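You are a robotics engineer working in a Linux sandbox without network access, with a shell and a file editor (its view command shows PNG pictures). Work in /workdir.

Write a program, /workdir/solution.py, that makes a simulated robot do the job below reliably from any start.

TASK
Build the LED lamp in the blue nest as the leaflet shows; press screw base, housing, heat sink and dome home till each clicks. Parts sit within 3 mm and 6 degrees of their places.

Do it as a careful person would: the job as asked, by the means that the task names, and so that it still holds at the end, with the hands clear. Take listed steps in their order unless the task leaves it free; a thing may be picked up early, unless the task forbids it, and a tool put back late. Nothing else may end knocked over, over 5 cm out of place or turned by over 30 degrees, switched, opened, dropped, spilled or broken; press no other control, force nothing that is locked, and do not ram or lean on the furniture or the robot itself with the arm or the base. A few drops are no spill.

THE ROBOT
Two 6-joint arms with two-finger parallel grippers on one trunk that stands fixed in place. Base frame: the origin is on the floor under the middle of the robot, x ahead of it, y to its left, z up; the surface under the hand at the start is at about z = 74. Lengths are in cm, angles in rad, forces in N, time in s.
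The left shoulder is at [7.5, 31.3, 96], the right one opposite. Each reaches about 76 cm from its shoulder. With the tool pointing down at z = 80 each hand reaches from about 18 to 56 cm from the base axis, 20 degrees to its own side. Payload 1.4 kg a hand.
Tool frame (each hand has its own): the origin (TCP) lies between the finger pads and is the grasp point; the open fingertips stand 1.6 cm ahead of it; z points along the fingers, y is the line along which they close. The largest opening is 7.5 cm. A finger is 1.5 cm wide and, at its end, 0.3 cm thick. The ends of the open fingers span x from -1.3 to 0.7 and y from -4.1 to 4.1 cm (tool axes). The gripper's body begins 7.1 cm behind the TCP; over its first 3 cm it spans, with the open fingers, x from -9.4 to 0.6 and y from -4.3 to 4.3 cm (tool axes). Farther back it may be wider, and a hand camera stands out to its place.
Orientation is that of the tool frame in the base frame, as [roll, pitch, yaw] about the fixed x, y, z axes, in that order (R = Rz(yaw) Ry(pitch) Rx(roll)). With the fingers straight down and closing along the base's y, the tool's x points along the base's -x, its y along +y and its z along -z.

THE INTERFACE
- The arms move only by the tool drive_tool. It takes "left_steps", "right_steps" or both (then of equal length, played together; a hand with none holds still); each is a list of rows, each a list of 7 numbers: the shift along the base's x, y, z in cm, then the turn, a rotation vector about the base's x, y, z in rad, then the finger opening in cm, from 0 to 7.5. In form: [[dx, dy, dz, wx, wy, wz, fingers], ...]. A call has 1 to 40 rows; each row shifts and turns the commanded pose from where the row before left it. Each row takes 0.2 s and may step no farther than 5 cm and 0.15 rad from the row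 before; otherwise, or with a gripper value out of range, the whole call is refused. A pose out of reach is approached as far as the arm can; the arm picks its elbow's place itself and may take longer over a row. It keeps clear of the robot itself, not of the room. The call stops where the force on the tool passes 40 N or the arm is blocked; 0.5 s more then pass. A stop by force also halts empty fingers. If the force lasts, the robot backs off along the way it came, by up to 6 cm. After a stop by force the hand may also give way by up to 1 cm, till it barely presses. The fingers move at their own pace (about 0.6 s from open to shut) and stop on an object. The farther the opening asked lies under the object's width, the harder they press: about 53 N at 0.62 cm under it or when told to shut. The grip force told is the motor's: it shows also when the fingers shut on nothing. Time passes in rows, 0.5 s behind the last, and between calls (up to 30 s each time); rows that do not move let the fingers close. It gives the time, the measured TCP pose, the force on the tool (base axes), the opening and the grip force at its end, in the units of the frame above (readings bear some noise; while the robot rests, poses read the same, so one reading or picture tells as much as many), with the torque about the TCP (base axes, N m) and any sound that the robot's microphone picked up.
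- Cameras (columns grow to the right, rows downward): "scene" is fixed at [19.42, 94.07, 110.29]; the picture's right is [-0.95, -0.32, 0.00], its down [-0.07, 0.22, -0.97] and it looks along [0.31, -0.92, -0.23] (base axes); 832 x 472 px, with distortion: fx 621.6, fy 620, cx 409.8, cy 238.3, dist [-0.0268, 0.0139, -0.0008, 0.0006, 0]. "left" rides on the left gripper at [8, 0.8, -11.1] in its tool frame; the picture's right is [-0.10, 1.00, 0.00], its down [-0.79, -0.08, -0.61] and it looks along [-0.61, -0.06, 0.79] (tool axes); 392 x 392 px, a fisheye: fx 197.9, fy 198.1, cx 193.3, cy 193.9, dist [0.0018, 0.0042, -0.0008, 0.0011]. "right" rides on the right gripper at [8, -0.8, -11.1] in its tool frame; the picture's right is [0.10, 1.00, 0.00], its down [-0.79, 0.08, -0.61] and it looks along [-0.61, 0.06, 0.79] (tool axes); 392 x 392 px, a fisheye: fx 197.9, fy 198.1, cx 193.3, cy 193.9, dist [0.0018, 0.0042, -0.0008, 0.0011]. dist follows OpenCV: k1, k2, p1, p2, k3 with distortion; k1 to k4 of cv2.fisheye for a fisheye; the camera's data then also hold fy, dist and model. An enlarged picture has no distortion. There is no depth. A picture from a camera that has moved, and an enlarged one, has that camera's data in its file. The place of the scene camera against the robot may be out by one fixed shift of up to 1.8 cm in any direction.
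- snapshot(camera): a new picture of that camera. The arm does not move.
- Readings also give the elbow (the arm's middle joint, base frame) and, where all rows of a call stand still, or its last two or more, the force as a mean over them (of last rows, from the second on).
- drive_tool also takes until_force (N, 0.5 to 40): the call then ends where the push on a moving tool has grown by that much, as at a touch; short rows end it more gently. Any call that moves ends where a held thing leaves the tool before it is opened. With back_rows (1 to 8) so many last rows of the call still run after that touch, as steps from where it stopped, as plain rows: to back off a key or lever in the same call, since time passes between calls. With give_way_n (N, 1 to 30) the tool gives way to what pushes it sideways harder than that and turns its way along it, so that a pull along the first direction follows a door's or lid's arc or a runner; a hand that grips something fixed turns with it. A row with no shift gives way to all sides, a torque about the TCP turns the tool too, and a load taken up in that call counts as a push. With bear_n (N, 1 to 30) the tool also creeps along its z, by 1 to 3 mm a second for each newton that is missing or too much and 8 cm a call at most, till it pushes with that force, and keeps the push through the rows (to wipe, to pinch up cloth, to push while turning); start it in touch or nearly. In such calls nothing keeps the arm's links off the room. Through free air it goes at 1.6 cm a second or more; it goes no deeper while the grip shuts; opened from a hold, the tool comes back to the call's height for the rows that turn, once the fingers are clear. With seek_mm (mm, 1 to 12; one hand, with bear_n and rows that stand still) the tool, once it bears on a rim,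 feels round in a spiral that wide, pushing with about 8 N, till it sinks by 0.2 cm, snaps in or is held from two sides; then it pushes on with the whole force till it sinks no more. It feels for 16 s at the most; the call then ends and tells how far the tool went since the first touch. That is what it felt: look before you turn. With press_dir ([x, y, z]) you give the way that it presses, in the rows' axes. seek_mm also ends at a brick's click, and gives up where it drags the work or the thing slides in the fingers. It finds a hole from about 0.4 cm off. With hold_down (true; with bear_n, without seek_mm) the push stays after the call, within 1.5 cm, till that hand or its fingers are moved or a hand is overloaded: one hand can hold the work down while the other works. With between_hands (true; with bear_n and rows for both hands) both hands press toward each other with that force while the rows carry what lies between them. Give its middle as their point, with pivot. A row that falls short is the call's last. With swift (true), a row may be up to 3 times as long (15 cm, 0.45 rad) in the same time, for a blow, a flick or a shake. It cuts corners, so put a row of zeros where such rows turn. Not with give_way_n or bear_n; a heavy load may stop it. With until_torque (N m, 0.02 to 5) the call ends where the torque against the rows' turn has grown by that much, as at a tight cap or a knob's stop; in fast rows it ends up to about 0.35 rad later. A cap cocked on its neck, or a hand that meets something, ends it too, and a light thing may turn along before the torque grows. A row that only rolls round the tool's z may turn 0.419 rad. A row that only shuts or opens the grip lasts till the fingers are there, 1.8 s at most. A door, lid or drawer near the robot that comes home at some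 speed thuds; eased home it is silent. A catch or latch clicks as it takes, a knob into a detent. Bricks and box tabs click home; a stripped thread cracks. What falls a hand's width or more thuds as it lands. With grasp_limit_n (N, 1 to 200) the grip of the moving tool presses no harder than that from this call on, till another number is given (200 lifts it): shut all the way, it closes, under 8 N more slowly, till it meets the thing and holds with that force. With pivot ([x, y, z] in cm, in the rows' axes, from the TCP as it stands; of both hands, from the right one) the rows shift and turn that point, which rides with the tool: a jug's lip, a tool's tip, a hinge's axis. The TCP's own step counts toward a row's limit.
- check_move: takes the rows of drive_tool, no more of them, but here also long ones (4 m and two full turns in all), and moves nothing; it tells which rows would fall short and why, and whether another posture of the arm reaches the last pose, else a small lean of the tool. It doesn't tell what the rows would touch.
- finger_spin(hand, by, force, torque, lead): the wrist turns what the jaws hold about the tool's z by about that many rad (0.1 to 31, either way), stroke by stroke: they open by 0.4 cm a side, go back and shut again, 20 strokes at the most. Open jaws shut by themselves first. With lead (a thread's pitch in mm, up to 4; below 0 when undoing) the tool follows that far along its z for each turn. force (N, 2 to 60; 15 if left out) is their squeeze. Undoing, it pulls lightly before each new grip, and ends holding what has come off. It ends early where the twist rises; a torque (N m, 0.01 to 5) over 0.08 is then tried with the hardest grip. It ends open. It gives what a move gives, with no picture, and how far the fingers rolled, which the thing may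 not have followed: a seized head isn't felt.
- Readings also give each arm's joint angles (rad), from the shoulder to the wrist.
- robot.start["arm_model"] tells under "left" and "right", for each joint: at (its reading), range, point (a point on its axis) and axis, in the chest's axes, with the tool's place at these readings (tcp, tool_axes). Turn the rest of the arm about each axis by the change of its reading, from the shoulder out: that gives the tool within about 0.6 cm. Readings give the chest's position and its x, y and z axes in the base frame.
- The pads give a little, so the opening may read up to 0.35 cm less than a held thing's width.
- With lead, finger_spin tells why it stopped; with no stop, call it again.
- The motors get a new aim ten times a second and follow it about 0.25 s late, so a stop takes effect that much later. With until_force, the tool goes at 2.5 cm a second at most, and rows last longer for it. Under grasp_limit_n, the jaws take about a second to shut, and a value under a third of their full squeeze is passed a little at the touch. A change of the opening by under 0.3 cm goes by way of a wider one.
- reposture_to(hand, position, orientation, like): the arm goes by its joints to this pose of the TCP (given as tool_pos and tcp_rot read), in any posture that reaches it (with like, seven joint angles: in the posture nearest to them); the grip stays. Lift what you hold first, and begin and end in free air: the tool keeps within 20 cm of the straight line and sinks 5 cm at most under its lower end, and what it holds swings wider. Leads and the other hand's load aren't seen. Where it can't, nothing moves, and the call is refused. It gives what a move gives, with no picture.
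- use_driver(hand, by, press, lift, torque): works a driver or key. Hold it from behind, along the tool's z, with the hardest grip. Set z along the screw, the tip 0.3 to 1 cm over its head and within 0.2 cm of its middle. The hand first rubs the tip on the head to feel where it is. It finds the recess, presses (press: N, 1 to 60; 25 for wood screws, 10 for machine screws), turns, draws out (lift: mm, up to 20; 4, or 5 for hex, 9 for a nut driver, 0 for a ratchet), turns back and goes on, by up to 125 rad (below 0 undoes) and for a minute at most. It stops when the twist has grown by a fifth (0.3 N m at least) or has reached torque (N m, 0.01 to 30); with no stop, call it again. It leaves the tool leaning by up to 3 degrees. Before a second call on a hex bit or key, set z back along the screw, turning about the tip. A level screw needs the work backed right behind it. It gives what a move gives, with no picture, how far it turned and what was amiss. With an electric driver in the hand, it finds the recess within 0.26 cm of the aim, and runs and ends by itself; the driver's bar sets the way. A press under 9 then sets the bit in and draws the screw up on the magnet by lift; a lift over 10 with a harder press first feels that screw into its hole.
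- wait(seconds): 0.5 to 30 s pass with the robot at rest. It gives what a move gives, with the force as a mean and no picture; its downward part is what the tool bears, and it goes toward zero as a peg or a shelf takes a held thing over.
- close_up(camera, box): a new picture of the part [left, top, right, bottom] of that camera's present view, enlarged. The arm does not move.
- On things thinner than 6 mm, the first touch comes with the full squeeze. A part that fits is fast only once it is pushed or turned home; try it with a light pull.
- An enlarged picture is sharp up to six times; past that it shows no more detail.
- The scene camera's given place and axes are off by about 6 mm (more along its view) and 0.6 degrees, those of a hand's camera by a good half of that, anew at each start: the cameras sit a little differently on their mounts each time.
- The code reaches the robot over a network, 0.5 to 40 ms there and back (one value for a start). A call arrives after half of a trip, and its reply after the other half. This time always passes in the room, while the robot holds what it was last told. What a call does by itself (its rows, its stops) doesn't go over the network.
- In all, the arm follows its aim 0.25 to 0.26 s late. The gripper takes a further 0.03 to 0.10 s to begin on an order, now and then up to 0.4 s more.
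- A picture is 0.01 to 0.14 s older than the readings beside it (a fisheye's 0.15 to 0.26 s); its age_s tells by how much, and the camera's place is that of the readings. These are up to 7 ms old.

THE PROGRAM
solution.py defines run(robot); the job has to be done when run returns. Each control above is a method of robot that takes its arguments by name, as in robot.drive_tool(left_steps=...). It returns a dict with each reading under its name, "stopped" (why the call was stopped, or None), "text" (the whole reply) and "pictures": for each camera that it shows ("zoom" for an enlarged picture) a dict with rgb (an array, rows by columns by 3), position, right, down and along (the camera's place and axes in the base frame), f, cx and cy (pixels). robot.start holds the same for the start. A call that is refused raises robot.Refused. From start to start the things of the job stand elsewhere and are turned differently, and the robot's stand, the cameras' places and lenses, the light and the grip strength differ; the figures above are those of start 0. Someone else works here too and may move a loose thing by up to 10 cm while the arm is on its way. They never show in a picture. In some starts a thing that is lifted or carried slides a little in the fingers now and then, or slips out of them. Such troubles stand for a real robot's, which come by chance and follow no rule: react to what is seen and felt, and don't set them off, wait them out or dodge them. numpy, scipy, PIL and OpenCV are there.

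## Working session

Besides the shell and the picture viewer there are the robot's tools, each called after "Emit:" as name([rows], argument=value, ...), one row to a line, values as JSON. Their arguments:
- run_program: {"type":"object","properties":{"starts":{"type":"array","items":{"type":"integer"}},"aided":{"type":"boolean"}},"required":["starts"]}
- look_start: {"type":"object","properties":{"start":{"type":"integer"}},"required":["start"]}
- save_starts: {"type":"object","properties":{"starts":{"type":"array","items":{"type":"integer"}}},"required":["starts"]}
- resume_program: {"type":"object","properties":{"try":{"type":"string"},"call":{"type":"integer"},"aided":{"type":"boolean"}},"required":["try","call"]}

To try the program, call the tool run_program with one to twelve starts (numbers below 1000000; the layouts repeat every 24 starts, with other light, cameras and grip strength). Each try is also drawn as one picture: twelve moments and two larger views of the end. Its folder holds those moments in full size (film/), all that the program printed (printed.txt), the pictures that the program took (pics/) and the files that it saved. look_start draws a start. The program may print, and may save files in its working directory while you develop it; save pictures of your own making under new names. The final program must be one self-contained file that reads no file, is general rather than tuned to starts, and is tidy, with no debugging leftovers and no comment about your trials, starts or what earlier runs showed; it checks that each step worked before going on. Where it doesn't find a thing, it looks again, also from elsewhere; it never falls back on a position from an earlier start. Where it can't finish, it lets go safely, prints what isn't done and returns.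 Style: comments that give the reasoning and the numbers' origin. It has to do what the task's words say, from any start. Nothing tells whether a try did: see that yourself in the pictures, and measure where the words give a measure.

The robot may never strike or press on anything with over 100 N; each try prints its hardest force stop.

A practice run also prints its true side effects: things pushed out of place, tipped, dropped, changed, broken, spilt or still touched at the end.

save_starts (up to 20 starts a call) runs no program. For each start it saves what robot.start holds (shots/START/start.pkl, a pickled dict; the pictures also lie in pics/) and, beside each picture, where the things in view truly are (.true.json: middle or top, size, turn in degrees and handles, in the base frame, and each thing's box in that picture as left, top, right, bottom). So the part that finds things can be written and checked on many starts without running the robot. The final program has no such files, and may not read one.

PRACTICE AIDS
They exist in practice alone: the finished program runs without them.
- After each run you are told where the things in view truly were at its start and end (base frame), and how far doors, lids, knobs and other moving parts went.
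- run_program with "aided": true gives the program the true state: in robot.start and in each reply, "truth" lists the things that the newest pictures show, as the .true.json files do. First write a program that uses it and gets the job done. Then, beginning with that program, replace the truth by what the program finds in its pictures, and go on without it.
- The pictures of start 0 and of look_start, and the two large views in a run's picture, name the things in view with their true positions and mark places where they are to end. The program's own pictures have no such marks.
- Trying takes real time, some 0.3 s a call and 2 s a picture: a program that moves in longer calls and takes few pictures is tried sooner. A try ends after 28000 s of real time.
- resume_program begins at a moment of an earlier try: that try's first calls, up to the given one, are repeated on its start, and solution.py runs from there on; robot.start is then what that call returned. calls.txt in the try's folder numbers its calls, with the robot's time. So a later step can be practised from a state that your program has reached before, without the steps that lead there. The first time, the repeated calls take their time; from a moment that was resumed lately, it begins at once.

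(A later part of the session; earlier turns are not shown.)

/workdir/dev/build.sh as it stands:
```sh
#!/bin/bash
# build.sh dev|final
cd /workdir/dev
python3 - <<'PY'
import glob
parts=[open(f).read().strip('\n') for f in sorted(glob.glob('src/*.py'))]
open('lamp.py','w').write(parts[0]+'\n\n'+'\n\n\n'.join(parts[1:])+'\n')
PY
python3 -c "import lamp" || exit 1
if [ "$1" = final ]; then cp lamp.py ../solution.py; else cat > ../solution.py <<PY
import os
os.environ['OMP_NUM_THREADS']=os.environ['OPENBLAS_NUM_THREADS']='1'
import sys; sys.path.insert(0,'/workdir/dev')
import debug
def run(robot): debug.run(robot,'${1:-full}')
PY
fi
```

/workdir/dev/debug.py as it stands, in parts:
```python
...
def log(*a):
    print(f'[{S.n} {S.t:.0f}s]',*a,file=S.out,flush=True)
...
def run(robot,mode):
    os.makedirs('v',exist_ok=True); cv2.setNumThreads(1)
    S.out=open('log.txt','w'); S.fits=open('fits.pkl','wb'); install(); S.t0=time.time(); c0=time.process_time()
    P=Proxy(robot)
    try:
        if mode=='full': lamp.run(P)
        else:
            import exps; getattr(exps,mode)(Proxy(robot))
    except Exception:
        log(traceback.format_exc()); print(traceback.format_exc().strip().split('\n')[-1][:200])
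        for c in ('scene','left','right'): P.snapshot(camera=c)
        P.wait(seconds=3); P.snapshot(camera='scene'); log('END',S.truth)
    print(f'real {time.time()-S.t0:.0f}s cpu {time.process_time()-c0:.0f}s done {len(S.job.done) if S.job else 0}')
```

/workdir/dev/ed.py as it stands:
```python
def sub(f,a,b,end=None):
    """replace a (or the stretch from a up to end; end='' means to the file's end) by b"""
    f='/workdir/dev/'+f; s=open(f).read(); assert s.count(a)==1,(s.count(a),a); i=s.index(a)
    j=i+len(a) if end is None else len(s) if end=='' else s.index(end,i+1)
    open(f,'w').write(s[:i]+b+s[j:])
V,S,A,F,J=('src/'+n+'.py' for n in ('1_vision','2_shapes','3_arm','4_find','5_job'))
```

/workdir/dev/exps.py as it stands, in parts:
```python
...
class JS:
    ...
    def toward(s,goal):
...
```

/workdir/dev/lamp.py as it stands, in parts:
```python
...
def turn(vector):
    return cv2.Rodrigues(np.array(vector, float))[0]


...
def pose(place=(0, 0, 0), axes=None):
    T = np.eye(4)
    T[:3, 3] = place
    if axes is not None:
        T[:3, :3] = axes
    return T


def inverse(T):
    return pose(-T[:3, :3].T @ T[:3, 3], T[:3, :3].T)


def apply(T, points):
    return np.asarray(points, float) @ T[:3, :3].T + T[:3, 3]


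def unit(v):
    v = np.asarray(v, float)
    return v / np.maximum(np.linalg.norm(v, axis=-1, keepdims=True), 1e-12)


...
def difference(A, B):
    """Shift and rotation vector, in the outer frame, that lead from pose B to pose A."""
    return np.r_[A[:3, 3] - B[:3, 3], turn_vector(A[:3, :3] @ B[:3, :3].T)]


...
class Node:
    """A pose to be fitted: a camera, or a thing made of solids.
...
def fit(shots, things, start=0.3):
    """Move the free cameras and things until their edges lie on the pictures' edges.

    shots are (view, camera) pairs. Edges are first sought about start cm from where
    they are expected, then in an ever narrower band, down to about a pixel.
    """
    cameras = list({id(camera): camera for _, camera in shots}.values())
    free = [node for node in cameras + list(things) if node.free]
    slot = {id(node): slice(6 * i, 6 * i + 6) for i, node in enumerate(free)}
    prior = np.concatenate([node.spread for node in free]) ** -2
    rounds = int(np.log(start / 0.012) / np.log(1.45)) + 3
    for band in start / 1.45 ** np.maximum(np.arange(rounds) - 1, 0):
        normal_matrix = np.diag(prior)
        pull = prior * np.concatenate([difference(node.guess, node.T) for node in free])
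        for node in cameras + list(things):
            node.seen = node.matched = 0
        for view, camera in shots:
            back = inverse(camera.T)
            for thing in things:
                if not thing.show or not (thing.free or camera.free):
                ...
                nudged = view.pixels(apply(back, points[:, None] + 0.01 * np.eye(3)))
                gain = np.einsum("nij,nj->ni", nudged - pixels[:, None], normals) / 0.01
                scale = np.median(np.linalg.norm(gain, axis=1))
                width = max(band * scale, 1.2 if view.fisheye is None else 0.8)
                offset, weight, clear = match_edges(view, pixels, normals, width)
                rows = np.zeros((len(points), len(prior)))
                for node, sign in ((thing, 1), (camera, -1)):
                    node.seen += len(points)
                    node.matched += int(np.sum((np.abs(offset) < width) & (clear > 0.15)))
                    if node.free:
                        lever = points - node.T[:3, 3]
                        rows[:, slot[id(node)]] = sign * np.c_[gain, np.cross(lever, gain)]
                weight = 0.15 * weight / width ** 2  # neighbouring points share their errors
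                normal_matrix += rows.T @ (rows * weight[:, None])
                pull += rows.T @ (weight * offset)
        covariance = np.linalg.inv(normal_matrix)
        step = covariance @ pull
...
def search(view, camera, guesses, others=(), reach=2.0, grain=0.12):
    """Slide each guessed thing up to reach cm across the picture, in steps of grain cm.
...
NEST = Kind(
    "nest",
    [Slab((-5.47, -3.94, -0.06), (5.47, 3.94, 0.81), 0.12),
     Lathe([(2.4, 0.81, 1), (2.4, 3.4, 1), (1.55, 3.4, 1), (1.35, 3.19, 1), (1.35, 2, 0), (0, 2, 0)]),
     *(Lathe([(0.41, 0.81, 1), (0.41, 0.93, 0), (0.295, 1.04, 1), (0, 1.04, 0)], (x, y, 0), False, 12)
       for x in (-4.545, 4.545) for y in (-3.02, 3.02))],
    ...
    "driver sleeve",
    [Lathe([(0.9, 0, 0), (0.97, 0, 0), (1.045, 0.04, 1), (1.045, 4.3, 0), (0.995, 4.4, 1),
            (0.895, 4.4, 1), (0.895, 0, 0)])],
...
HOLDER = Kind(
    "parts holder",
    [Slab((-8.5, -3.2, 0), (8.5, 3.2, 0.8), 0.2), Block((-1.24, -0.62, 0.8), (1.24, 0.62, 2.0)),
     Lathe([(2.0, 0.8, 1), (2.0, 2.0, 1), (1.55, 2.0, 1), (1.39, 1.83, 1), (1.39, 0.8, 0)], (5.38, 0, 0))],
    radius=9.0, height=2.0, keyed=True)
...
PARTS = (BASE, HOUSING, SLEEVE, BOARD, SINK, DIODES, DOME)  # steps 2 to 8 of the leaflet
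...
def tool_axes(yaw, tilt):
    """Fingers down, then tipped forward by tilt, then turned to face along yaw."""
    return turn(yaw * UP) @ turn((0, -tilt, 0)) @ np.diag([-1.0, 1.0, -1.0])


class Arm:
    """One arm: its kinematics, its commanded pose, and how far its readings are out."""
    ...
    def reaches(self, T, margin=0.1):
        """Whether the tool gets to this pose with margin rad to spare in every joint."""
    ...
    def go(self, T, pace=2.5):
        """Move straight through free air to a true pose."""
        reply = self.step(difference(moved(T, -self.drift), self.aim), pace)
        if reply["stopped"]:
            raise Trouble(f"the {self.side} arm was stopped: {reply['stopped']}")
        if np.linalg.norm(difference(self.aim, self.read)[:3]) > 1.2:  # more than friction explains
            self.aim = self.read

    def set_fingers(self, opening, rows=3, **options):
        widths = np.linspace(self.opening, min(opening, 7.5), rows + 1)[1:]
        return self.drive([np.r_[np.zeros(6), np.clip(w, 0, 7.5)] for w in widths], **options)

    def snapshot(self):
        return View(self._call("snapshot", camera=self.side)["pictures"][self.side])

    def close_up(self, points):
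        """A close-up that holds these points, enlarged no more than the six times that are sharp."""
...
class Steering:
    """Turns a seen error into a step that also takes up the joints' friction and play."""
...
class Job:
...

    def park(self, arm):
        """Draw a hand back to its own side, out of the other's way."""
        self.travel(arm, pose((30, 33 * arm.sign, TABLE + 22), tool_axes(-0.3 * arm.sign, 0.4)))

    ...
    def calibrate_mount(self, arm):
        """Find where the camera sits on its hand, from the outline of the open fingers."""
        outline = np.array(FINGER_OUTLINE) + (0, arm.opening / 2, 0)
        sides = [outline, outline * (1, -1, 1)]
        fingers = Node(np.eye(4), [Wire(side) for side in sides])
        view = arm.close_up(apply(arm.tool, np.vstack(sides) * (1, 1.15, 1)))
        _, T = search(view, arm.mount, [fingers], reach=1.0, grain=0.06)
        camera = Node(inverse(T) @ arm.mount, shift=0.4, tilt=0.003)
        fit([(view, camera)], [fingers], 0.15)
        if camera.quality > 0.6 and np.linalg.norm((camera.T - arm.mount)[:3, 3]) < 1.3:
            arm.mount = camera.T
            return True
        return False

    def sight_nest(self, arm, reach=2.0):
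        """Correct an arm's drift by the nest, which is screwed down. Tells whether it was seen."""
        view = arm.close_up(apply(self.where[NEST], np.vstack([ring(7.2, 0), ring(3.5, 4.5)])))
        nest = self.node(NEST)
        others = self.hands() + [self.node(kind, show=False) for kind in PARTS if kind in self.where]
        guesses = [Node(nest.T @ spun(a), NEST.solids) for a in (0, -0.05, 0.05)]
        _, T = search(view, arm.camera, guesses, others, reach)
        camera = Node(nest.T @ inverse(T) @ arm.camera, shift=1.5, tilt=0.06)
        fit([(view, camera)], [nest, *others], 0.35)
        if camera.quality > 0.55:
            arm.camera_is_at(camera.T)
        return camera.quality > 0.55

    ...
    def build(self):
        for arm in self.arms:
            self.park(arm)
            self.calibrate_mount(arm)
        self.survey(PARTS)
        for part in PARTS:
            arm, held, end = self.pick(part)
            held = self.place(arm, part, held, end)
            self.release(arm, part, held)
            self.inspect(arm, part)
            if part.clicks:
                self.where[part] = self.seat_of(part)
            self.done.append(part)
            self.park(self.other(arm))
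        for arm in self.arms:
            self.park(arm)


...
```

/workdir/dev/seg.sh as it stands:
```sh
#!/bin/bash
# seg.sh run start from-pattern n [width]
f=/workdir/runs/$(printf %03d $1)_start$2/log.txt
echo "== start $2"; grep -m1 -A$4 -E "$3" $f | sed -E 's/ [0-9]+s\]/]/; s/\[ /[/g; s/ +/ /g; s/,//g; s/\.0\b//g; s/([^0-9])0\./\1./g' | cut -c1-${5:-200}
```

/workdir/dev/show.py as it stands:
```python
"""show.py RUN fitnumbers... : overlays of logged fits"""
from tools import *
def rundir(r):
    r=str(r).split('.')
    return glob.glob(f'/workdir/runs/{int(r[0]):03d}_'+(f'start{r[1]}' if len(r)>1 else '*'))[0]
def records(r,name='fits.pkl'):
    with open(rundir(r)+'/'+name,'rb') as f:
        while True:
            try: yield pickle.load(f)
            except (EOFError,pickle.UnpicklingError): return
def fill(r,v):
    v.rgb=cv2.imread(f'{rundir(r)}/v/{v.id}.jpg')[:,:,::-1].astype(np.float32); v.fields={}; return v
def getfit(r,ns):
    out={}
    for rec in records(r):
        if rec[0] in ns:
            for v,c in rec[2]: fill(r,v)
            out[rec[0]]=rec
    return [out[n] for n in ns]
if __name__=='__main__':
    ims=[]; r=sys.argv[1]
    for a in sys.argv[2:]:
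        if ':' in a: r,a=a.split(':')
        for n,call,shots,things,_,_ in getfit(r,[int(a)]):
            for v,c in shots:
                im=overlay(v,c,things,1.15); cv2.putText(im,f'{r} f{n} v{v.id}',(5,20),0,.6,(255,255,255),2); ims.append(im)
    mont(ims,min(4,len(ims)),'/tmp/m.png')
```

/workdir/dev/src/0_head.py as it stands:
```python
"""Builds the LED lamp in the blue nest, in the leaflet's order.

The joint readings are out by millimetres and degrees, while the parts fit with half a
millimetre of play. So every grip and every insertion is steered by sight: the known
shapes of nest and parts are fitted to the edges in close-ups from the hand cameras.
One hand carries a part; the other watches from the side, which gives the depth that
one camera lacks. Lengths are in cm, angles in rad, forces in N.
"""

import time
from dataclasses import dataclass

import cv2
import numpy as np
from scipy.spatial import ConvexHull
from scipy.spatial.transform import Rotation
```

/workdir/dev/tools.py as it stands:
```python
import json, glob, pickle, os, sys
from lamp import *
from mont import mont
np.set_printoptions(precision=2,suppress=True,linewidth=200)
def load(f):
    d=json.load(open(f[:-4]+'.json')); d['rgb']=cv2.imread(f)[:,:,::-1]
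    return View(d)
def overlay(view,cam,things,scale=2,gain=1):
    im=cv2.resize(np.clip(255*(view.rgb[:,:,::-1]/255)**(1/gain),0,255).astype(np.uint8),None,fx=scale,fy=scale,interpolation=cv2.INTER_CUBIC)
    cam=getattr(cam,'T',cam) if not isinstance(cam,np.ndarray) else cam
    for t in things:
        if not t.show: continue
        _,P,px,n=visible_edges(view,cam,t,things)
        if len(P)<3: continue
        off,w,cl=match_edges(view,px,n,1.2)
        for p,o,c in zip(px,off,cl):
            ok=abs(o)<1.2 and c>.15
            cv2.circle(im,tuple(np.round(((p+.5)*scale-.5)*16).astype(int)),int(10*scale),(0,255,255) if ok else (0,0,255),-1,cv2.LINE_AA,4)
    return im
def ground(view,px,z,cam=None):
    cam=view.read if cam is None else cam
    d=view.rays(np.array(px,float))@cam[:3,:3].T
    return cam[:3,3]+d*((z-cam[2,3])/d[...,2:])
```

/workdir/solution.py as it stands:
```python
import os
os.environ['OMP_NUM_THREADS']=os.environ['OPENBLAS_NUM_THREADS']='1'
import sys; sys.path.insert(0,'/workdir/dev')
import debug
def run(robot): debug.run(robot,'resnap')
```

View /tmp/m.png

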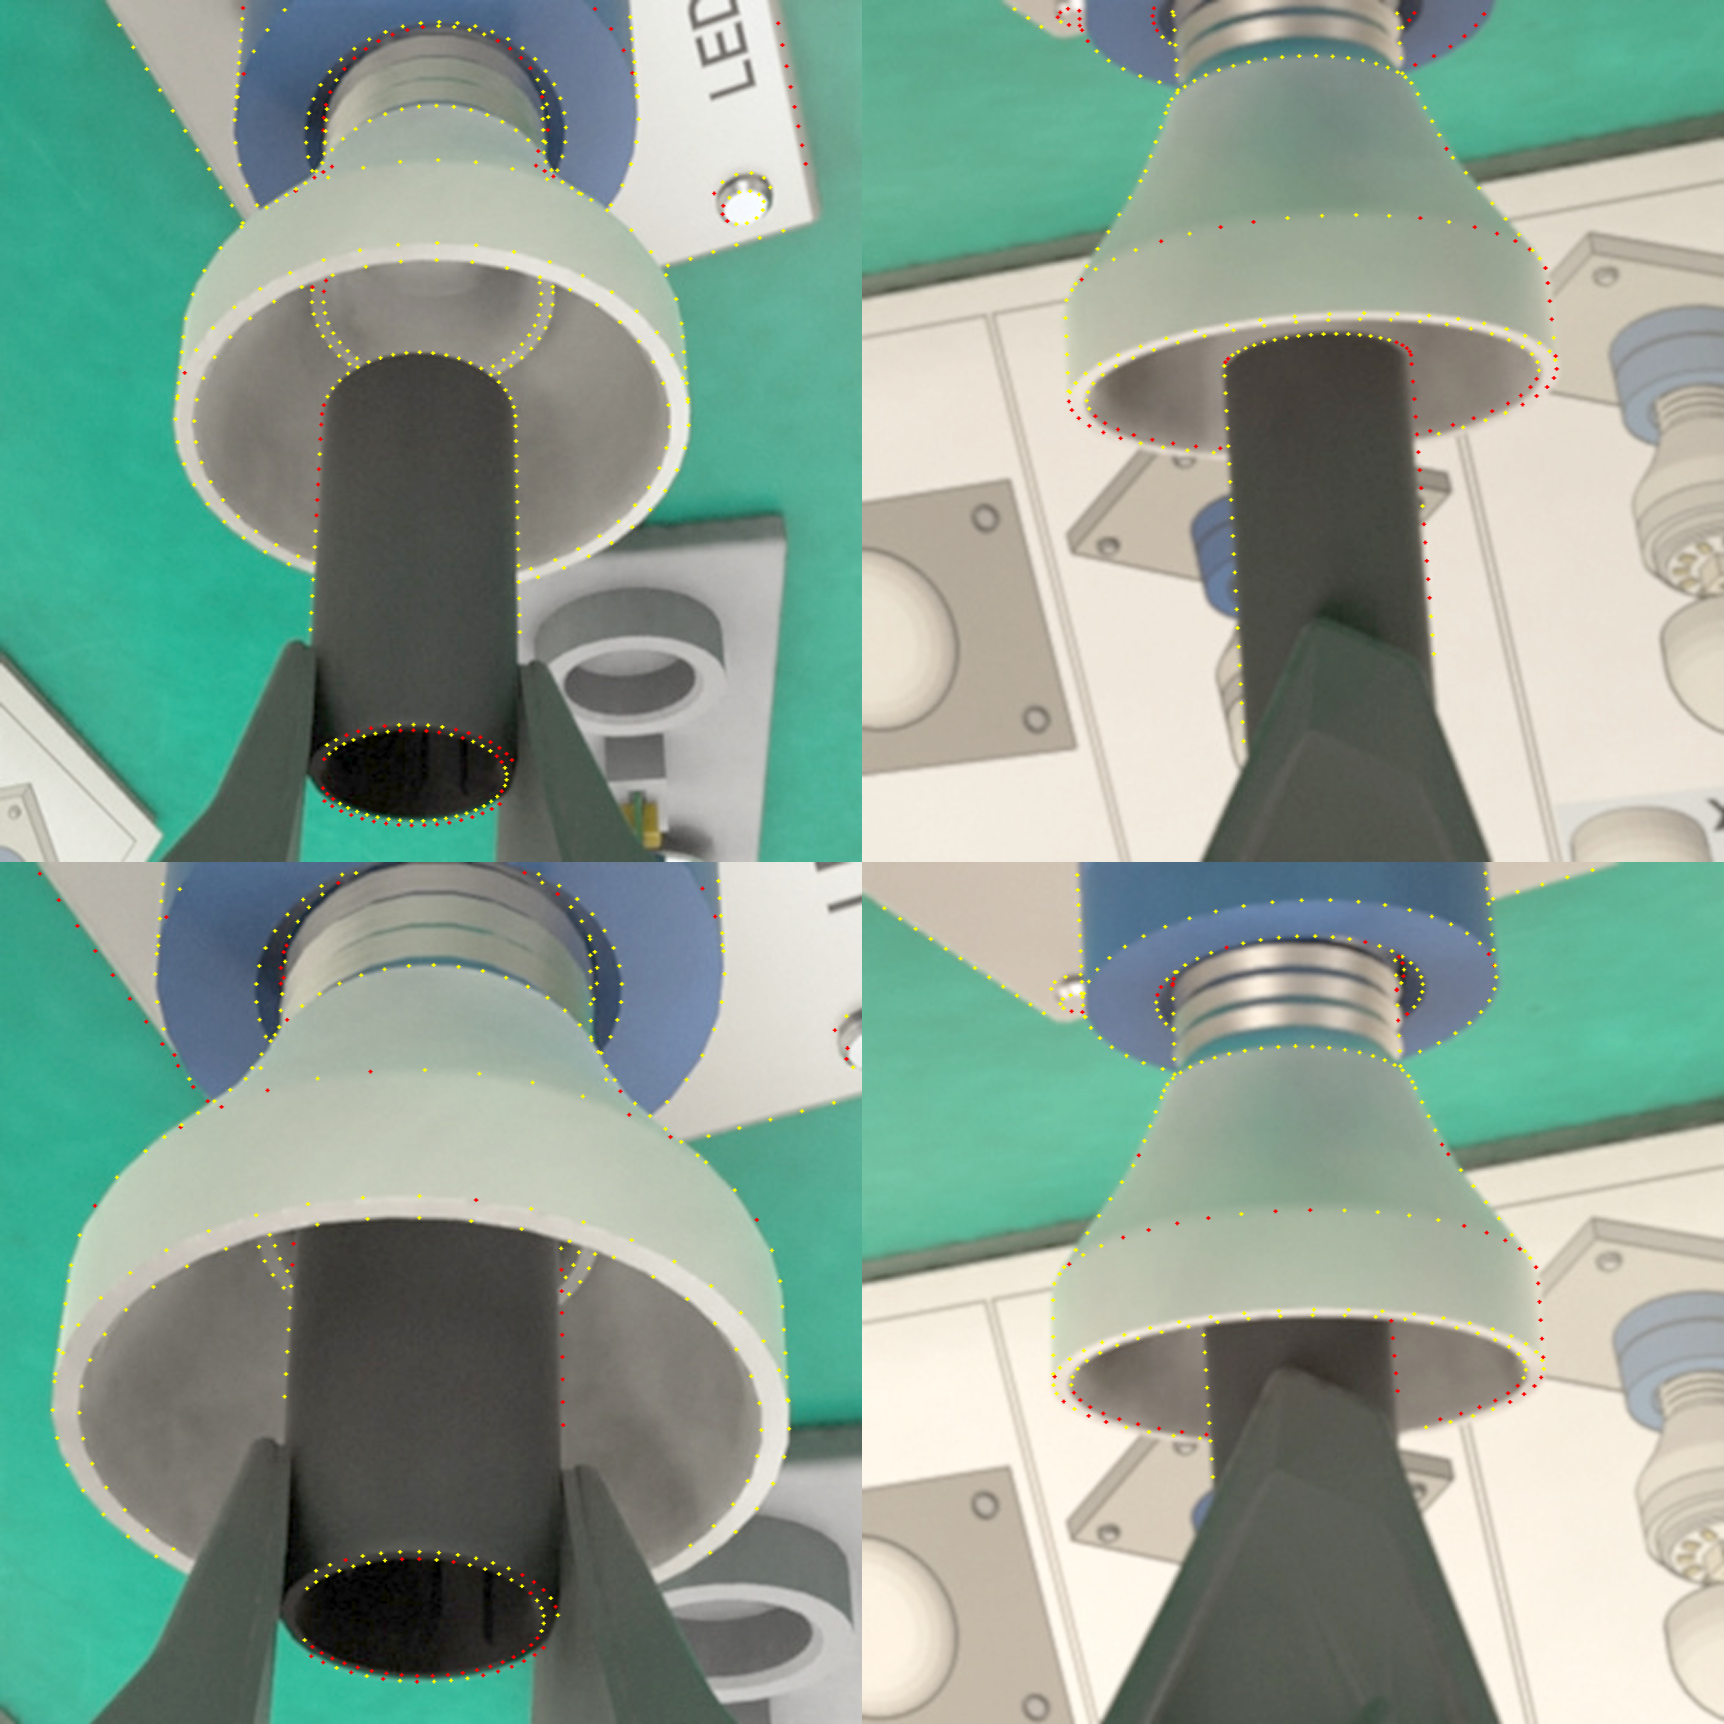

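```bash
cd /workdir/dev; ./seg.sh 15 10 "PLAN screw" 13 | tail -5; sed -n 39,46p ../runs/015_start10/calls.txt | cut -c1-330; python3 - <<'E'
from show import *
# last pick sight vs first held measurement, for all picks
for s in range(12):
    r=f'15.{s}'; last=None; out=[]
    for n,call,shots,things,a,tr in records(r):
        t=things[0]
        if len(shots)==1 and t.free and a==(0.25,): last=(inverse(shots[0][1].T)@t.T,shots[0][1].T[:3,:3])
        if len(shots)==2 and last is not None:
            h=inverse(shots[0][1].T)@t.T; d=last[1]@(h-last[0])[:3,3]; f=unit(last[1][:,2]*(1,1,0))
            out.append(f'({d@f:+.2f},{d[2]:+.2f})'); last=None
    print(s,*out)
E
```

```text
[37] sight scrba:.92/74.4 True [63.36 7.45 74.43] lean[-.52 -.23] yaw-0 tool [62.81 7.65 77.67] TRUE [63.1 7.5] z74 tilt0 yaw-155 f67
[39] sight scrba:.93/74.5 True [63.27 7.20 74.49] lean[-.53 -.23] yaw-0 tool [62.80 7.37 78.05] TRUE [63.1 7.5] z74 tilt0 yaw-155 f68
[41] sight scrba:.91/74.3 True [63.28 7.17 74.35] lean[-.51 -.22] yaw-0 tool [62.82 7.34 77.65] TRUE [63.1 7.5] z74 tilt0 yaw-155 f69
[44] PICKED screw base 2.46 31.4
[49] sight_nest right True [-.40 -1.24 -.13] [-.47 1.55 -2.55] f70 .96
39 30.7 s close_up
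40 31.7 s drive_tool
41 32.0 s close_up
42 34.3 s drive_tool
43 35.3 s drive_tool
44 37.3 s drive_tool
45 39.5 s drive_tool
46 42.0 s drive_tool
0 (+0.15,+0.17) (-0.01,+0.13)
1 (+0.04,-0.04) (-0.02,-0.14) (-0.04,-0.02)
2 (+0.06,-0.01) (-0.04,-0.11) (-0.29,-0.04) (+0.03,-0.24)
3
4 (-0.01,-0.05) (+0.17,-0.06)
5 (-0.01,-0.10) (-0.10,-0.06) (-0.31,-0.25) (-0.18,+0.21)
6 (+0.12,-0.03) (-0.10,-0.44) (-0.25,-0.05) (-0.17,+0.09)
7 (+0.05,-0.08) (+0.01,+0.05) (+0.00,+0.10) (-0.12,+0.36)
8
9 (-0.07,-0.16) (-0.11,-0.20)
10 (+0.17,+0.26)
11 (+0.19,+0.08) (+0.16,-0.00) (-0.13,+0.18) (-0.10,+0.02)
```

```bash
cd /workdir/dev; ls -d ../runs/01[3-6]_* | tr '\n' ' '; sed -n '/^def resnap/,$p' exps.py; for f in ../runs/016_*/printed.txt; do echo $f; cut -c1-150 $f | head -70; done; grep -H "heard" ../runs/015_*/log.txt | sed -E 's/.*start([0-9]+).log.txt:\[([0-9]+).*heard: ([a-z, ]*).*/\1:\2:\3/' | tr '\n' ' '
```

```text
../runs/013_start3 ../runs/014_start3 ../runs/015_start0 ../runs/015_start1 ../runs/015_start10 ../runs/015_start11 ../runs/015_start2 ../runs/015_start3 ../runs/015_start4 ../runs/015_start5 ../runs/015_start6 ../runs/015_start7 ../runs/015_start8 ../runs/015_start9 ../runs/016_start11 def resnap(robot):
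    side='left' if robot.start['left_opening']<7 else 'right'
    def do(name,rows,pic=True):
        r=robot.drive_tool(**{side+'_steps':[[float(x) for x in d]+[0,0,0,0] for d in rows]})
        t=robot.snapshot(camera='scene')['truth']
        print(name,r[side+'_contact_force'],r.get('heard',''),r['stopped'] or '',*[f"{x['centre']} t{x['tilt']}" for x in t if x['name']=='screw base'])
    def spiral(r):
        a=np.arange(33); p=np.c_[np.cos(a*np.pi/4),np.sin(a*np.pi/4),0*a]*(r*np.sin(a*np.pi/32))[:,None]
        return np.diff(p,axis=0)
    do('unload',[(0,0,.2)]*3); do('wiggle',spiral(.5))
    do('press',[(0,0,-.2)]*6); do('wiggle',spiral(.5)); do('press',[(0,0,-.2)]*5); do('wiggle',spiral(.5)); do('unload',[(0,0,.2)]*11)
    for lift in (4,8,14):
        do(f'lift {lift}',[(0,0,.2)]*lift); do('down',[(0,0,-.2)]*(lift+5)); do('wiggle',spiral(.6)); do('press',[(0,0,-.2)]*5); do('wiggle',spiral(.6)); do('unload',[(0,0,.2)]*10)
../runs/016_start11/printed.txt
unload [1.9, -0.4, -2.8]   [46.0, -5.0, 77.3] t0
wiggle [1.3, 1.4, 1.7] pop  [46.0, -5.0, 77.4] t0
press [-0.6, -0.9, 6.0]   [46.0, -5.0, 77.3] t1
wiggle [3.4, 1.7, 5.4]   [46.0, -5.0, 77.3] t1
press [-2.1, -1.8, 9.3]   [46.1, -5.0, 77.3] t1
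wiggle [-3.8, -3.1, 8.8]   [46.1, -5.0, 77.3] t1
unload [-1.1, 0.2, -0.3]   [46.0, -5.0, 77.3] t1
lift 4 [-0.6, -1.0, -1.8]   [45.9, -5.1, 77.7] t1
down [-0.7, -0.1, 4.6]   [46.1, -5.0, 77.3] t1
wiggle [-2.9, -1.9, 3.7]   [46.0, -5.0, 77.3] t1
press [-6.0, -3.3, 9.0]   [46.1, -5.0, 77.3] t1
wiggle [-2.8, -2.7, 9.1]   [46.1, -5.0, 77.3] t0
unload [-2.0, -1.3, -1.7]   [46.0, -5.0, 77.4] t0
lift 8 [0.3, 0.3, -1.2]   [45.6, -5.2, 78.1] t1
down [0.0, -0.9, 4.3]   [46.0, -5.0, 77.3] t0
wiggle [-3.0, -2.3, 4.2]   [46.1, -5.0, 77.3] t0
press [-1.5, -2.9, 10.0]   [46.1, -5.0, 77.3] t0
wiggle [-5.0, -2.1, 8.6]   [46.1, -5.0, 77.3] t1
unload [0.0, -0.1, 0.5]   [46.0, -5.0, 77.4] t1
lift 14 [1.0, 0.6, -2.8]   [45.5, -5.2, 79.3] t2
down [-1.5, -1.9, 4.5]   [46.0, -4.9, 77.3] t1
wiggle [-1.4, -1.7, 3.9]   [46.0, -5.0, 77.3] t1
press [-3.4, -2.8, 10.2]   [46.1, -5.0, 77.3] t1
wiggle [-5.5, -2.6, 7.6]   [46.1, -5.0, 77.3] t1
unload [-1.6, -1.0, -0.2]   [46.0, -5.0, 77.3] t1
real 104s cpu 1s done 0
0:113:snap 0:165:snap, pop 1:65:snap 1:130:snap, pop 11:61:snap 11:122:snap 11:179:pop 2:58:snap 2:120:snap, pop 4:77:snap 4:132:snap, pop 5:77:snap 5:137:snap, pop 6:63:snap 6:135:snap, pop 7:70:snap 7:155:snap, pop 9:83:snap 9:166:snap, pop 
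```

```bash
cd /workdir/dev; python3 - <<'E'
from ed import *
sub(V,'''def inverse(T):
    return pose(-T[:3, :3].T @ T[:3, 3], T[:3, :3].T)


''','')
sub('src/0_head.py','from scipy.spatial import ConvexHull','from numpy.linalg import inv as inverse\nfrom scipy.spatial import ConvexHull')
sub(V,"they are expected, then in an ever narrower band, down to about a pixel.","they are expected, then in an ever narrower band, down to 0.2 mm or about a pixel.")
sub(V,'''    rounds = int(np.log(start / 0.012) / np.log(1.45)) + 3
    for band in start / 1.45 ** np.maximum(np.arange(rounds) - 1, 0):''','''    bands = np.geomspace(start, 0.02, int(np.log(start / 0.02) / np.log(1.45)) + 2)
    for band in (start, *bands, 0.02):''')
sub(V,"node.matched += int(np.sum((np.abs(offset) < width) & (clear > 0.15)))","node.matched += int(np.sum((np.abs(offset) < max(width, 0.035 * scale)) & (clear > 0.15)))")
sub(S,"(1.045, 0.04, 1), (1.045, 4.3, 0), (0.995, 4.4, 1)","(1.04, 0.04, 1), (1.04, 4.3, 0), (0.99, 4.4, 1)")
sub(J,'''        view = arm.close_up(apply(arm.tool, np.vstack(sides) * (1, 1.15, 1)))''','''        for attempt in range(4):
            # Each time the hand looks down more steeply, for another background.
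            self.park(arm, tilt=0.4 - 0.15 * attempt)
            view = arm.close_up(apply(arm.tool, np.vstack(sides) * (1, 1.15, 1)))
            guesses = [Node(pose(far * arm.mount[:3, 2]), fingers.solids) for far in np.linspace(-1, 1, 11)]
            _, T = search(view, arm.mount, guesses, reach=1.2, grain=0.06)
            camera = Node(inverse(T) @ arm.mount, shift=0.4, tilt=0.003)
            fit([(view, camera)], [fingers], 0.12)
            if camera.quality > 0.85:
                arm.mount = camera.T
                return

''',end='    def sight_nest')
sub(J,'''    def park(self, arm):''','''    def park(self, arm, tilt=0.4):''')
sub(J,"tool_axes(-0.3 * arm.sign, 0.4)))","tool_axes(-0.3 * arm.sign, tilt)))")
sub(J,'''            self.park(arm)
            self.calibrate_mount(arm)''','''            self.calibrate_mount(arm)''')
E
./build.sh full; cat > tmount.py <<'E'
from show import *
for s in range(12):
  for n,call,shots,things,a,tr in getfit(f'15.{s}',[1,2]):
    st=pickle.load(open(f'/workdir/shots/{s}/start.pkl','rb'))
    class R: start=st
    arm=Arm(R,['left','right'][n-1],dict(st),[])
    view=shots[0][0]; fingers=things[0]
    guesses = [Node(pose(far * arm.mount[:3, 2]), fingers.solids) for far in np.linspace(-1, 1, 11)]
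    sc, T = search(view, arm.mount, guesses, reach=1.2, grain=0.06)
    camera = Node(inverse(T) @ arm.mount, shift=0.4, tilt=0.003)
    fit([(view, camera)], [fingers], 0.12)
    print(s,f'{sc:.2f} {camera.quality:.2f}',(camera.T-arm.mount)[:3,3]@arm.mount[:3,:3],end=' | ' if n==1 else '\n')
E
OMP_NUM_THREADS=1 python3 tmount.py; grep END ../runs/015_start1/log.txt | cut -c1-900; sed -n '/^def pull/,/^def resnap/p' exps.py;  cut -c1-120 ../runs/014_start3/printed.txt | head -40
```

```text
0 0.46 0.98 [0.36 0.29 0.42] | 0 0.55 1.00 [0.32 0.12 0.61]
1 0.52 0.96 [-0.15  0.01 -0.05] | 1 0.51 0.98 [-0.45  0.22  0.14]
2 0.49 0.95 [ 0.35 -0.28 -0.15] | 2 0.51 0.99 [0.6  0.02 0.29]
3 0.55 0.97 [0.12 0.01 0.98] | 3 0.57 0.99 [ 0.01 -0.08  0.29]
4 0.52 0.98 [ 0.31  0.05 -0.22] | 4 0.54 0.96 [0.01 0.01 0.47]
5 0.56 0.98 [ 0.22 -0.34 -0.46] | 5 0.54 0.99 [-0.11 -0.07 -0.09]
6 0.54 0.99 [-0.43 -0.2  -0.05] | 6 0.56 1.00 [0.11 0.02 0.8 ]
7 0.53 1.00 [-0.01 -0.29 -0.68] | 7 0.52 0.97 [-0.06 -0.32 -0.04]
8 0.54 0.93 [ 0.01 -0.32 -0.44] | 8 0.53 0.98 [-0.08 -0.4  -0.33]
9 0.56 0.98 [ 0.28  0.06 -0.15] | 9 0.56 0.99 [ 0.1  -0.2  -0.31]
10 0.59 0.98 [ 0.12 -0.03  0.39] | 10 0.54 0.97 [ 0.05 -0.12  0.18]
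11 0.54 0.97 [-0.01 -0.08  0.53] | 11 0.42 0.95 [-0.03 -0.06  0.12]
[193 169s] END {'driver sleeve': {'name': 'driver sleeve', 'centre': [46.0, -5.2, 81.3], 'size': [2.1, 2.1, 4.4], 'yaw': 88.0, 'tilt': 0, 'foot_top_z': [79.0, 83.5]}, 'driver board': {'name': 'driver board', 'centre': [48.8, 15.6, 77.7], 'size': [1.5, 1.2, 5.8], 'yaw': -103.0, 'tilt': 0, 'foot_top_z': [74.8, 80.6]}, 'diode board': {'name': 'diode board', 'centre': [49.9, 20.7, 76.3], 'size': [4.1, 4.1, 1.0], 'yaw': -103.0, 'tilt': 0, 'foot_top_z': [75.8, 76.8]}, 'screw base': {'name': 'screw base', 'centre': [46.0, -5.1, 77.3], 'size': [2.6, 2.6, 2.6], 'yaw': 107.0, 'tilt': 2, 'foot_top_z': [75.9, 78.7]}, 'lamp housing': {'name': 'lamp housing', 'centre': [46.0, -5.2, 79.9], 'size': [5.4, 5.4, 4.2], 'yaw': 141.0, 'tilt': 2, 'foot_top_z': [77.7, 82.2]}, 'heat sink': {'name': 'heat sink', 'centre': [33.7, 2.6, 75.0], 'size': [5.4, 5.4, 2.0], 'yaw': -5.0, 'tilt': 0, 'foot_top_z': [74.0, 76.
def pull(robot):
    side='left' if robot.start['left_opening']<7 else 'right'
    print(side,[t for t in robot.start['truth'] if t['name']=='screw base'])
    for d in [.4]*11+[-.4]*13:
        r=robot.drive_tool(**{side+'_steps':[[0,0,d/2,0,0,0,0]]*2})
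        t=robot.snapshot(camera='scene')['truth']
        print(d,r[side+'_tool_pos'][2],r[side+'_contact_force'],r.get('heard',''),r['stopped'] or '',*[f"{x['name'].split()[-1]} {x['centre'][2]} t{x['tilt']} y{x['yaw']}" for x in t if abs(x['centre'][0]-46)+abs(x['centre'][1]+5)<2 and 'driver' not in x['name']])
def resnap(robot):
left [{'name': 'screw base', 'centre': [46.0, -5.0, 77.3], 'size': [2.6, 2.6, 2.6], 'yaw': 155.0, 'tilt': 0, 'foot_top_z
0.4 79.65 [-2.5, 1.5, 1.8]   base 77.3 t0 y155.0
0.4 79.69 [0.6, 0.5, -0.7]   base 77.3 t0 y155.0
0.4 79.7 [-1.2, 1.8, -1.7]   base 77.3 t0 y155.0
0.4 79.72 [-0.5, 1.3, -3.8]   base 77.3 t0 y155.0
0.4 80.32 [0.7, 0.0, -1.7] pop  base 77.9 t0 y155.0
0.4 80.56 [-0.2, -0.3, -1.5]   base 78.2 t1 y155.0
0.4 80.97 [0.2, 0.2, -2.3]   base 78.5 t1 y155.0
0.4 81.44 [5.0, -3.8, -2.1]   base 79.0 t1 y155.0
0.4 81.81 [0.4, 0.4, -1.2]   base 79.4 t1 y155.0
0.4 82.22 [1.1, -1.0, -0.1]   base 79.8 t1 y155.0
0.4 82.71 [-0.7, -0.7, -0.8]   base 80.3 t1 y155.0
-0.4 82.74 [4.0, -4.6, -0.6]   base 80.3 t1 y155.0
-0.4 82.5 [1.5, -0.3, -0.4]   base 80.1 t0 y155.0
-0.4 82.51 [-0.6, 0.4, 0.0]   base 80.1 t0 y155.0
-0.4 82.12 [-0.2, 1.0, 1.3]   base 79.8 t0 y155.0
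-0.4 81.76 [1.0, 0.3, 0.9]   base 79.4 t0 y155.0
-0.4 81.28 [2.0, -0.6, 0.7]   base 78.9 t0 y155.0
-0.4 80.81 [-0.4, 0.3, 0.6]   base 78.4 t0 y155.0
-0.4 80.45 [2.0, -0.7, 1.1]   base 78.1 t0 y155.0
-0.4 80.2 [-0.1, 0.1, 0.9]   base 77.9 t0 y155.0
-0.4 80.07 [0.6, -0.6, 2.8]   base 77.7 t0 y155.0
-0.4 79.99 [-3.1, 3.7, 2.3]   base 77.7 t0 y155.0
-0.4 79.61 [-2.3, 2.8, 2.8] snap  base 77.3 t0 y155.0
-0.4 79.59 [-1.7, 3.0, 5.8]   base 77.3 t0 y155.0
real 36s cpu 0s done 0
```

```bash
cd /workdir/dev; python3 - <<'E'
from ed import *
sub(J,"np.linspace(-1, 1, 11)]","np.linspace(-1.4, 1.4, 15)]")
E
cat >> exps.py <<'E'

def lampz(t): return ' '.join(f"{x['name'].split()[-1]} {x['centre']} t{x['tilt']}" for x in t if x['name'] in ('screw base','lamp housing'))
def hard(robot):
    side='left' if robot.start['left_opening']<7 else 'right'
    for n in (6,10,14,18,22,26,30,15,5,1):
        r=robot.drive_tool(**{side+'_steps':[[0]*7]*10},bear_n=n,press_dir=[0,0,-1],give_way_n=1)
        print(n,r[side+'_contact_force'],r.get('heard',''),r['stopped'] or '',lampz(robot.snapshot(camera='scene')['truth']))
    for d in [.4]*5:
        r=robot.drive_tool(**{side+'_steps':[[0,0,d/2,0,0,0,0]]*2})
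        print(d,r[side+'_contact_force'],r.get('heard',''),r['stopped'] or '',lampz(robot.snapshot(camera='scene')['truth']))
E
./build.sh hard
```

```text
(no output)
```

Emit:
resume_program(try="015_start1", call=130, aided=true)

```text
start 1: the program ran to its end; ended at 139 s after 30 calls; force stops 0; side effects: led housing is still touched; picture: runs/017_start1/film.png
truly, at the start (base frame, cm): driver sleeve middle [33.8, -28.3, 76.2], turned -19.0 degrees; driver board middle [48.8, 15.6, 77.7], turned -103.0 degrees; diode board middle [49.9, 20.7, 76.3], turned -103.0 degrees; screw base middle [26.4, 16.2, 75.3], turned 82.0 degrees; lamp housing middle [47.0, -25.2, 76.1], turned 115.0 degrees; heat sink middle [33.7, 2.6, 75.0], turned -5.0 degrees; diffuser dome middle [26.7, -9.1, 75.9], turned -170.0 degrees; parts holder middle [48.8, 15.6, 75.0], turned -103.0 degrees; leaflet middle [69.2, -6.5, 87.3], turned -98.0 degrees
truly, at the end (base frame, cm): driver sleeve middle [33.8, -28.3, 76.2], turned -19.0 degrees; driver board middle [48.8, 15.6, 77.7], turned -103.0 degrees; diode board middle [49.9, 20.7, 76.3], turned -103.0 degrees; screw base middle [50.9, -2.1, 80.1], turned 139.0 degrees; lamp housing middle [51.7, -1.7, 77.7], turned 107.0 degrees; heat sink middle [33.7, 2.6, 75.0], turned -5.0 degrees; diffuser dome middle [26.7, -9.1, 75.9], turned -170.0 degrees; parts holder middle [48.8, 15.6, 75.0], turned -103.0 degrees; leaflet middle [69.2, -6.5, 87.3], turned -98.0 degrees
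6 [-2.4, -2.6, 7.2]   base [46.1, -5.0, 77.3] t1 housing [46.1, -5.0, 79.9] t1
10 [-2.9, -2.1, 11.0]   base [46.1, -5.0, 77.3] t7 housing [46.4, -4.9, 79.9] t7
14 [-5.7, -3.3, 15.0]   base [46.1, -5.0, 77.3] t18 housing [46.8, -4.6, 79.8] t18
18 [-7.7, -4.3, 15.8]   base [45.9, -5.1, 77.4] t45 housing [47.4, -4.1, 79.3] t45
22 [-1.6, -0.5, 12.3]   base [47.5, -4.1, 79.3] t119 housing [49.5, -3.0, 78.1] t119
26 [-5.9, -3.9, 21.4]   base [50.8, -2.1, 80.1] t161 housing [51.6, -1.7, 77.6] t161
30 [-9.5, -5.9, 27.9]   base [50.9, -2.1, 80.1] t160 housing [51.6, -1.7, 77.6] t160
15 [0.9, 0.4, -2.5]  stopped in row 10 (right hand): the arm was blocked (hand on something outside); the commanded pose is now the measured one base [51.1, -2.0, 80.4] t159 housing [52.0, -1.5, 78.0] t159
5 [0.6, 1.0, 3.3]   base [51.1, -2.0, 80.1] t160 housing [51.9, -1.5, 77.7] t160
1 [-4.3, -2.1, 7.8]   base [51.4, -1.8, 80.1] t159 housing [52.2, -1.3, 77.6] t159
0.4 [-0.7, -0.2, 3.3]   base [51.4, -1.8, 80.1] t159 housing [52.2, -1.3, 77.6] t159
0.4 [0.0, 0.2, 1.3]   base [51.4, -1.8, 80.1] t159 housing [52.2, -1.3, 77.6] t159
0.4 [4.0, 2.9, 0.4]   base [51.4, -1.8, 80.1] t159 housing [52.2, -1.4, 77.6] t159
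0.4 [-0.5, 0.0, 0.0]   base [51.1, -2.0, 80.1] t160 housing [51.9, -1.5, 77.6] t160
0.4 [1.1, 1.3, -1.0]   base [50.9, -2.1, 80.1] t160 housing [51.7, -1.7, 77.7] t160
real 41s cpu 0s done 0
```

```bash
cd /workdir/dev; head -8 exps.py; grep -n "INSPECT" ../runs/015_start1/log.txt | cut -c1-60; cat >> exps.py <<'E'

def restore(robot,run,name):
    """A Job as it stood after that part's inspection in that run."""
    import pickle
    start=int(run.split('start')[1]); now=dict(robot.start)
    p=f'/workdir/runs/{run}/start.pkl'
    import os
    first=pickle.load(open(p if os.path.exists(p) else f'/workdir/shots/{start}/start.pkl','rb'))
    robot.start=first; job=Job(robot); job.arms[0].readings.update(now)
    with open(f'/workdir/runs/{run}/state.pkl','rb') as f:
        while True:
            n,part,where,arms=pickle.load(f)
            if part==name: break
    kinds={k.name:k for k in (*PARTS,NEST,HOLDER)}
    job.where={kinds[k]:pose(v[:3,3],Rotation.from_matrix(v[:3,:3]).as_matrix()) for k,v in where.items()}
    for a,s in zip(job.arms,arms): a.mount,a.drift,a.aim,a.fingers=s
    job.done=list(PARTS[:PARTS.index(kinds[name])+1])
    return job
def pinch(robot):
    job=restore(robot,'015_start1','lamp housing')
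    c=job.where[NEST][:3,3]
    def goal(arm,r,z):
        axes=turn((-arm.sign*0.85,0,0))@tool_axes(0,0.0)
        return pose(c+(0,arm.sign*r,z)-axes@(0.05,0,1.55),axes)
    for arm in job.arms: job.park(arm)
    for arm in job.arms:
        print(arm.reaches(goal(arm,1.5,4.2)))
        arm.go(goal(arm,8,12)); print(job.sight_nest(arm,3)); arm.set_fingers(0); arm.go(goal(arm,4.5,6.5))
    for arm in job.arms:
        st=Steering(arm)
        for r,z in ((3.5,5.5),(2.5,4.8),(2,4.4),(1.8,4.25),(1.75,4.2),(1.75,4.2)):
            ok=job.sight_nest(arm,1); st.toward(goal(arm,r,z))
        job.sight_nest(arm,.5); print(ok,difference(arm.tool,goal(arm,1.75,4.2)))
    def both(dy,dz):
        r=robot.drive_tool(left_steps=[[0,-dy,dz,0,0,0,0]],right_steps=[[0,dy,dz,0,0,0,0]])
        s=robot.close_up(camera='scene',box=[330,180,520,370])
        print(dy,dz,r['left_contact_force'],r['right_contact_force'],r.get('heard',''),r['stopped'] or '',lampz(s['truth']))
    for i in range(5): both(.15,0)
    for i in range(6): both(.06,-.25)
    for i in range(3): both(-.12,.5)
    for i in range(3): both(-.4,.1)
E
sed -i "s|    P=Proxy(robot)|    pickle.dump(dict(robot.start),open('start.pkl','wb')); P=Proxy(robot)|; s|getattr(exps,mode)(Proxy(robot))|getattr(exps,mode)(P)|" debug.py; ./build.sh pinch
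```

```text
from debug import *
import debug, lamp
def peek(robot):
    print({k:v for k,v in robot.start.items() if k.startswith('left')})
    print(robot.start.keys())
    robot.snapshot(camera='left')
    robot.close_up(camera='left',box=[140,110,250,220])
    r=robot.drive_tool(left_steps=[[0,0,0.5,0,0,0,0]]*4)
40:[74 56s] INSPECT screw base None off[-0.00 -0.01  0.02] r
67:[139 115s] INSPECT lamp housing None off[ 0.05 -0.06  0.0
```

Emit:
resume_program(try="015_start1", call=139, aided=true)

```text
start 1: the program ran to its end; ended at 170 s after 70 calls; force stops 0; side effects: none; picture: runs/018_start1/film.png
truly, at the start (base frame, cm): driver sleeve middle [33.8, -28.3, 76.2], turned -19.0 degrees; driver board middle [48.8, 15.6, 77.7], turned -103.0 degrees; diode board middle [49.9, 20.7, 76.3], turned -103.0 degrees; screw base middle [26.4, 16.2, 75.3], turned 82.0 degrees; lamp housing middle [47.0, -25.2, 76.1], turned 115.0 degrees; heat sink middle [33.7, 2.6, 75.0], turned -5.0 degrees; diffuser dome middle [26.7, -9.1, 75.9], turned -170.0 degrees; parts holder middle [48.8, 15.6, 75.0], turned -103.0 degrees; leaflet middle [69.2, -6.5, 87.3], turned -98.0 degrees
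truly, at the end (base frame, cm): driver sleeve middle [33.8, -28.3, 76.2], turned -19.0 degrees; driver board middle [48.8, 15.6, 77.7], turned -103.0 degrees; diode board middle [49.9, 20.7, 76.3], turned -103.0 degrees; screw base middle [46.0, -5.0, 77.3], turned 105.0 degrees; lamp housing middle [46.0, -5.0, 79.9], turned 139.0 degrees; heat sink middle [33.7, 2.6, 75.0], turned -5.0 degrees; diffuser dome middle [26.7, -9.1, 75.9], turned -170.0 degrees; parts holder middle [48.8, 15.6, 75.0], turned -103.0 degrees; leaflet middle [69.2, -6.5, 87.3], turned -98.0 degrees
True
True
True
True
True [-0.03 -0.01 -0.05  0.00 -0.00  0.00]
True [-0.13  0.05 -0.08  0.01  0.00  0.00]
0.15 0 [-0.5, 0.0, 0.6] [-1.6, -0.3, 0.8]   base [46.0, -5.1, 77.3] t0 housing [46.0, -5.1, 79.9] t0
0.15 0 [-1.7, 0.3, -0.8] [3.7, 0.3, -1.1]   base [46.0, -5.1, 77.3] t0 housing [46.0, -5.1, 79.9] t0
0.15 0 [-6.8, 3.1, 2.0] [-0.1, -0.4, 0.9]   base [46.0, -5.1, 77.3] t0 housing [46.0, -5.1, 79.9] t0
0.15 0 [-1.4, 0.4, 0.7] [0.4, -2.0, 1.9]   base [46.0, -5.0, 77.3] t0 housing [46.0, -5.0, 79.9] t0
0.15 0 [-1.9, 2.2, -0.2] [-0.5, -0.8, 1.4]   base [46.0, -5.0, 77.3] t3 housing [46.0, -5.1, 79.9] t3
0.06 -0.25 [-2.0, 2.1, 0.9] [-0.8, -1.1, -0.2]   base [46.1, -5.0, 77.3] t3 housing [46.1, -5.2, 79.9] t3
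0.06 -0.25 [-1.2, 2.1, 1.2] [-1.4, -1.3, 1.3] snap  base [46.0, -5.0, 77.3] t0 housing [46.0, -5.0, 79.9] t0
0.06 -0.25 [-1.6, 3.0, 2.9] [-3.7, -1.7, 3.0]   base [46.0, -5.0, 77.3] t0 housing [46.0, -5.0, 79.9] t0
0.06 -0.25 [-1.8, 2.6, 1.3] [-4.7, -4.4, 3.8]   base [46.0, -5.0, 77.3] t0 housing [46.0, -5.0, 79.9] t0
0.06 -0.25 [-1.7, 0.9, 2.3] [-1.4, -2.0, 4.3]   base [46.0, -5.0, 77.3] t0 housing [46.0, -5.0, 79.9] t0
0.06 -0.25 [-3.5, 4.0, 2.3] [-4.9, -4.1, 5.5]   base [46.0, -5.0, 77.3] t0 housing [46.0, -5.0, 79.9] t0
-0.12 0.5 [0.7, 1.9, 0.3] [-2.7, -3.8, 3.1]   base [46.0, -5.0, 77.3] t0 housing [46.0, -5.0, 79.9] t0
-0.12 0.5 [8.6, -2.2, -4.0] [-2.3, -1.9, 2.4]   base [46.0, -5.0, 77.3] t0 housing [46.0, -5.0, 79.9] t0
-0.12 0.5 [2.7, -0.2, -3.2] [-0.9, -0.8, -1.4]   base [46.0, -5.0, 77.3] t0 housing [46.0, -5.0, 79.9] t0
-0.4 0.1 [4.2, -2.5, -2.8] [2.3, 0.5, -1.6]   base [46.0, -5.0, 77.3] t0 housing [46.0, -5.0, 79.9] t0
-0.4 0.1 [7.9, -3.5, -3.3] [0.6, 1.4, -1.6]   base [46.0, -5.0, 77.3] t0 housing [46.0, -5.0, 79.9] t0
-0.4 0.1 [1.1, -0.8, -1.1] [1.6, 0.3, -1.1]   base [46.0, -5.0, 77.3] t0 housing [46.0, -5.0, 79.9] t0
real 59s cpu 2s done 2
```

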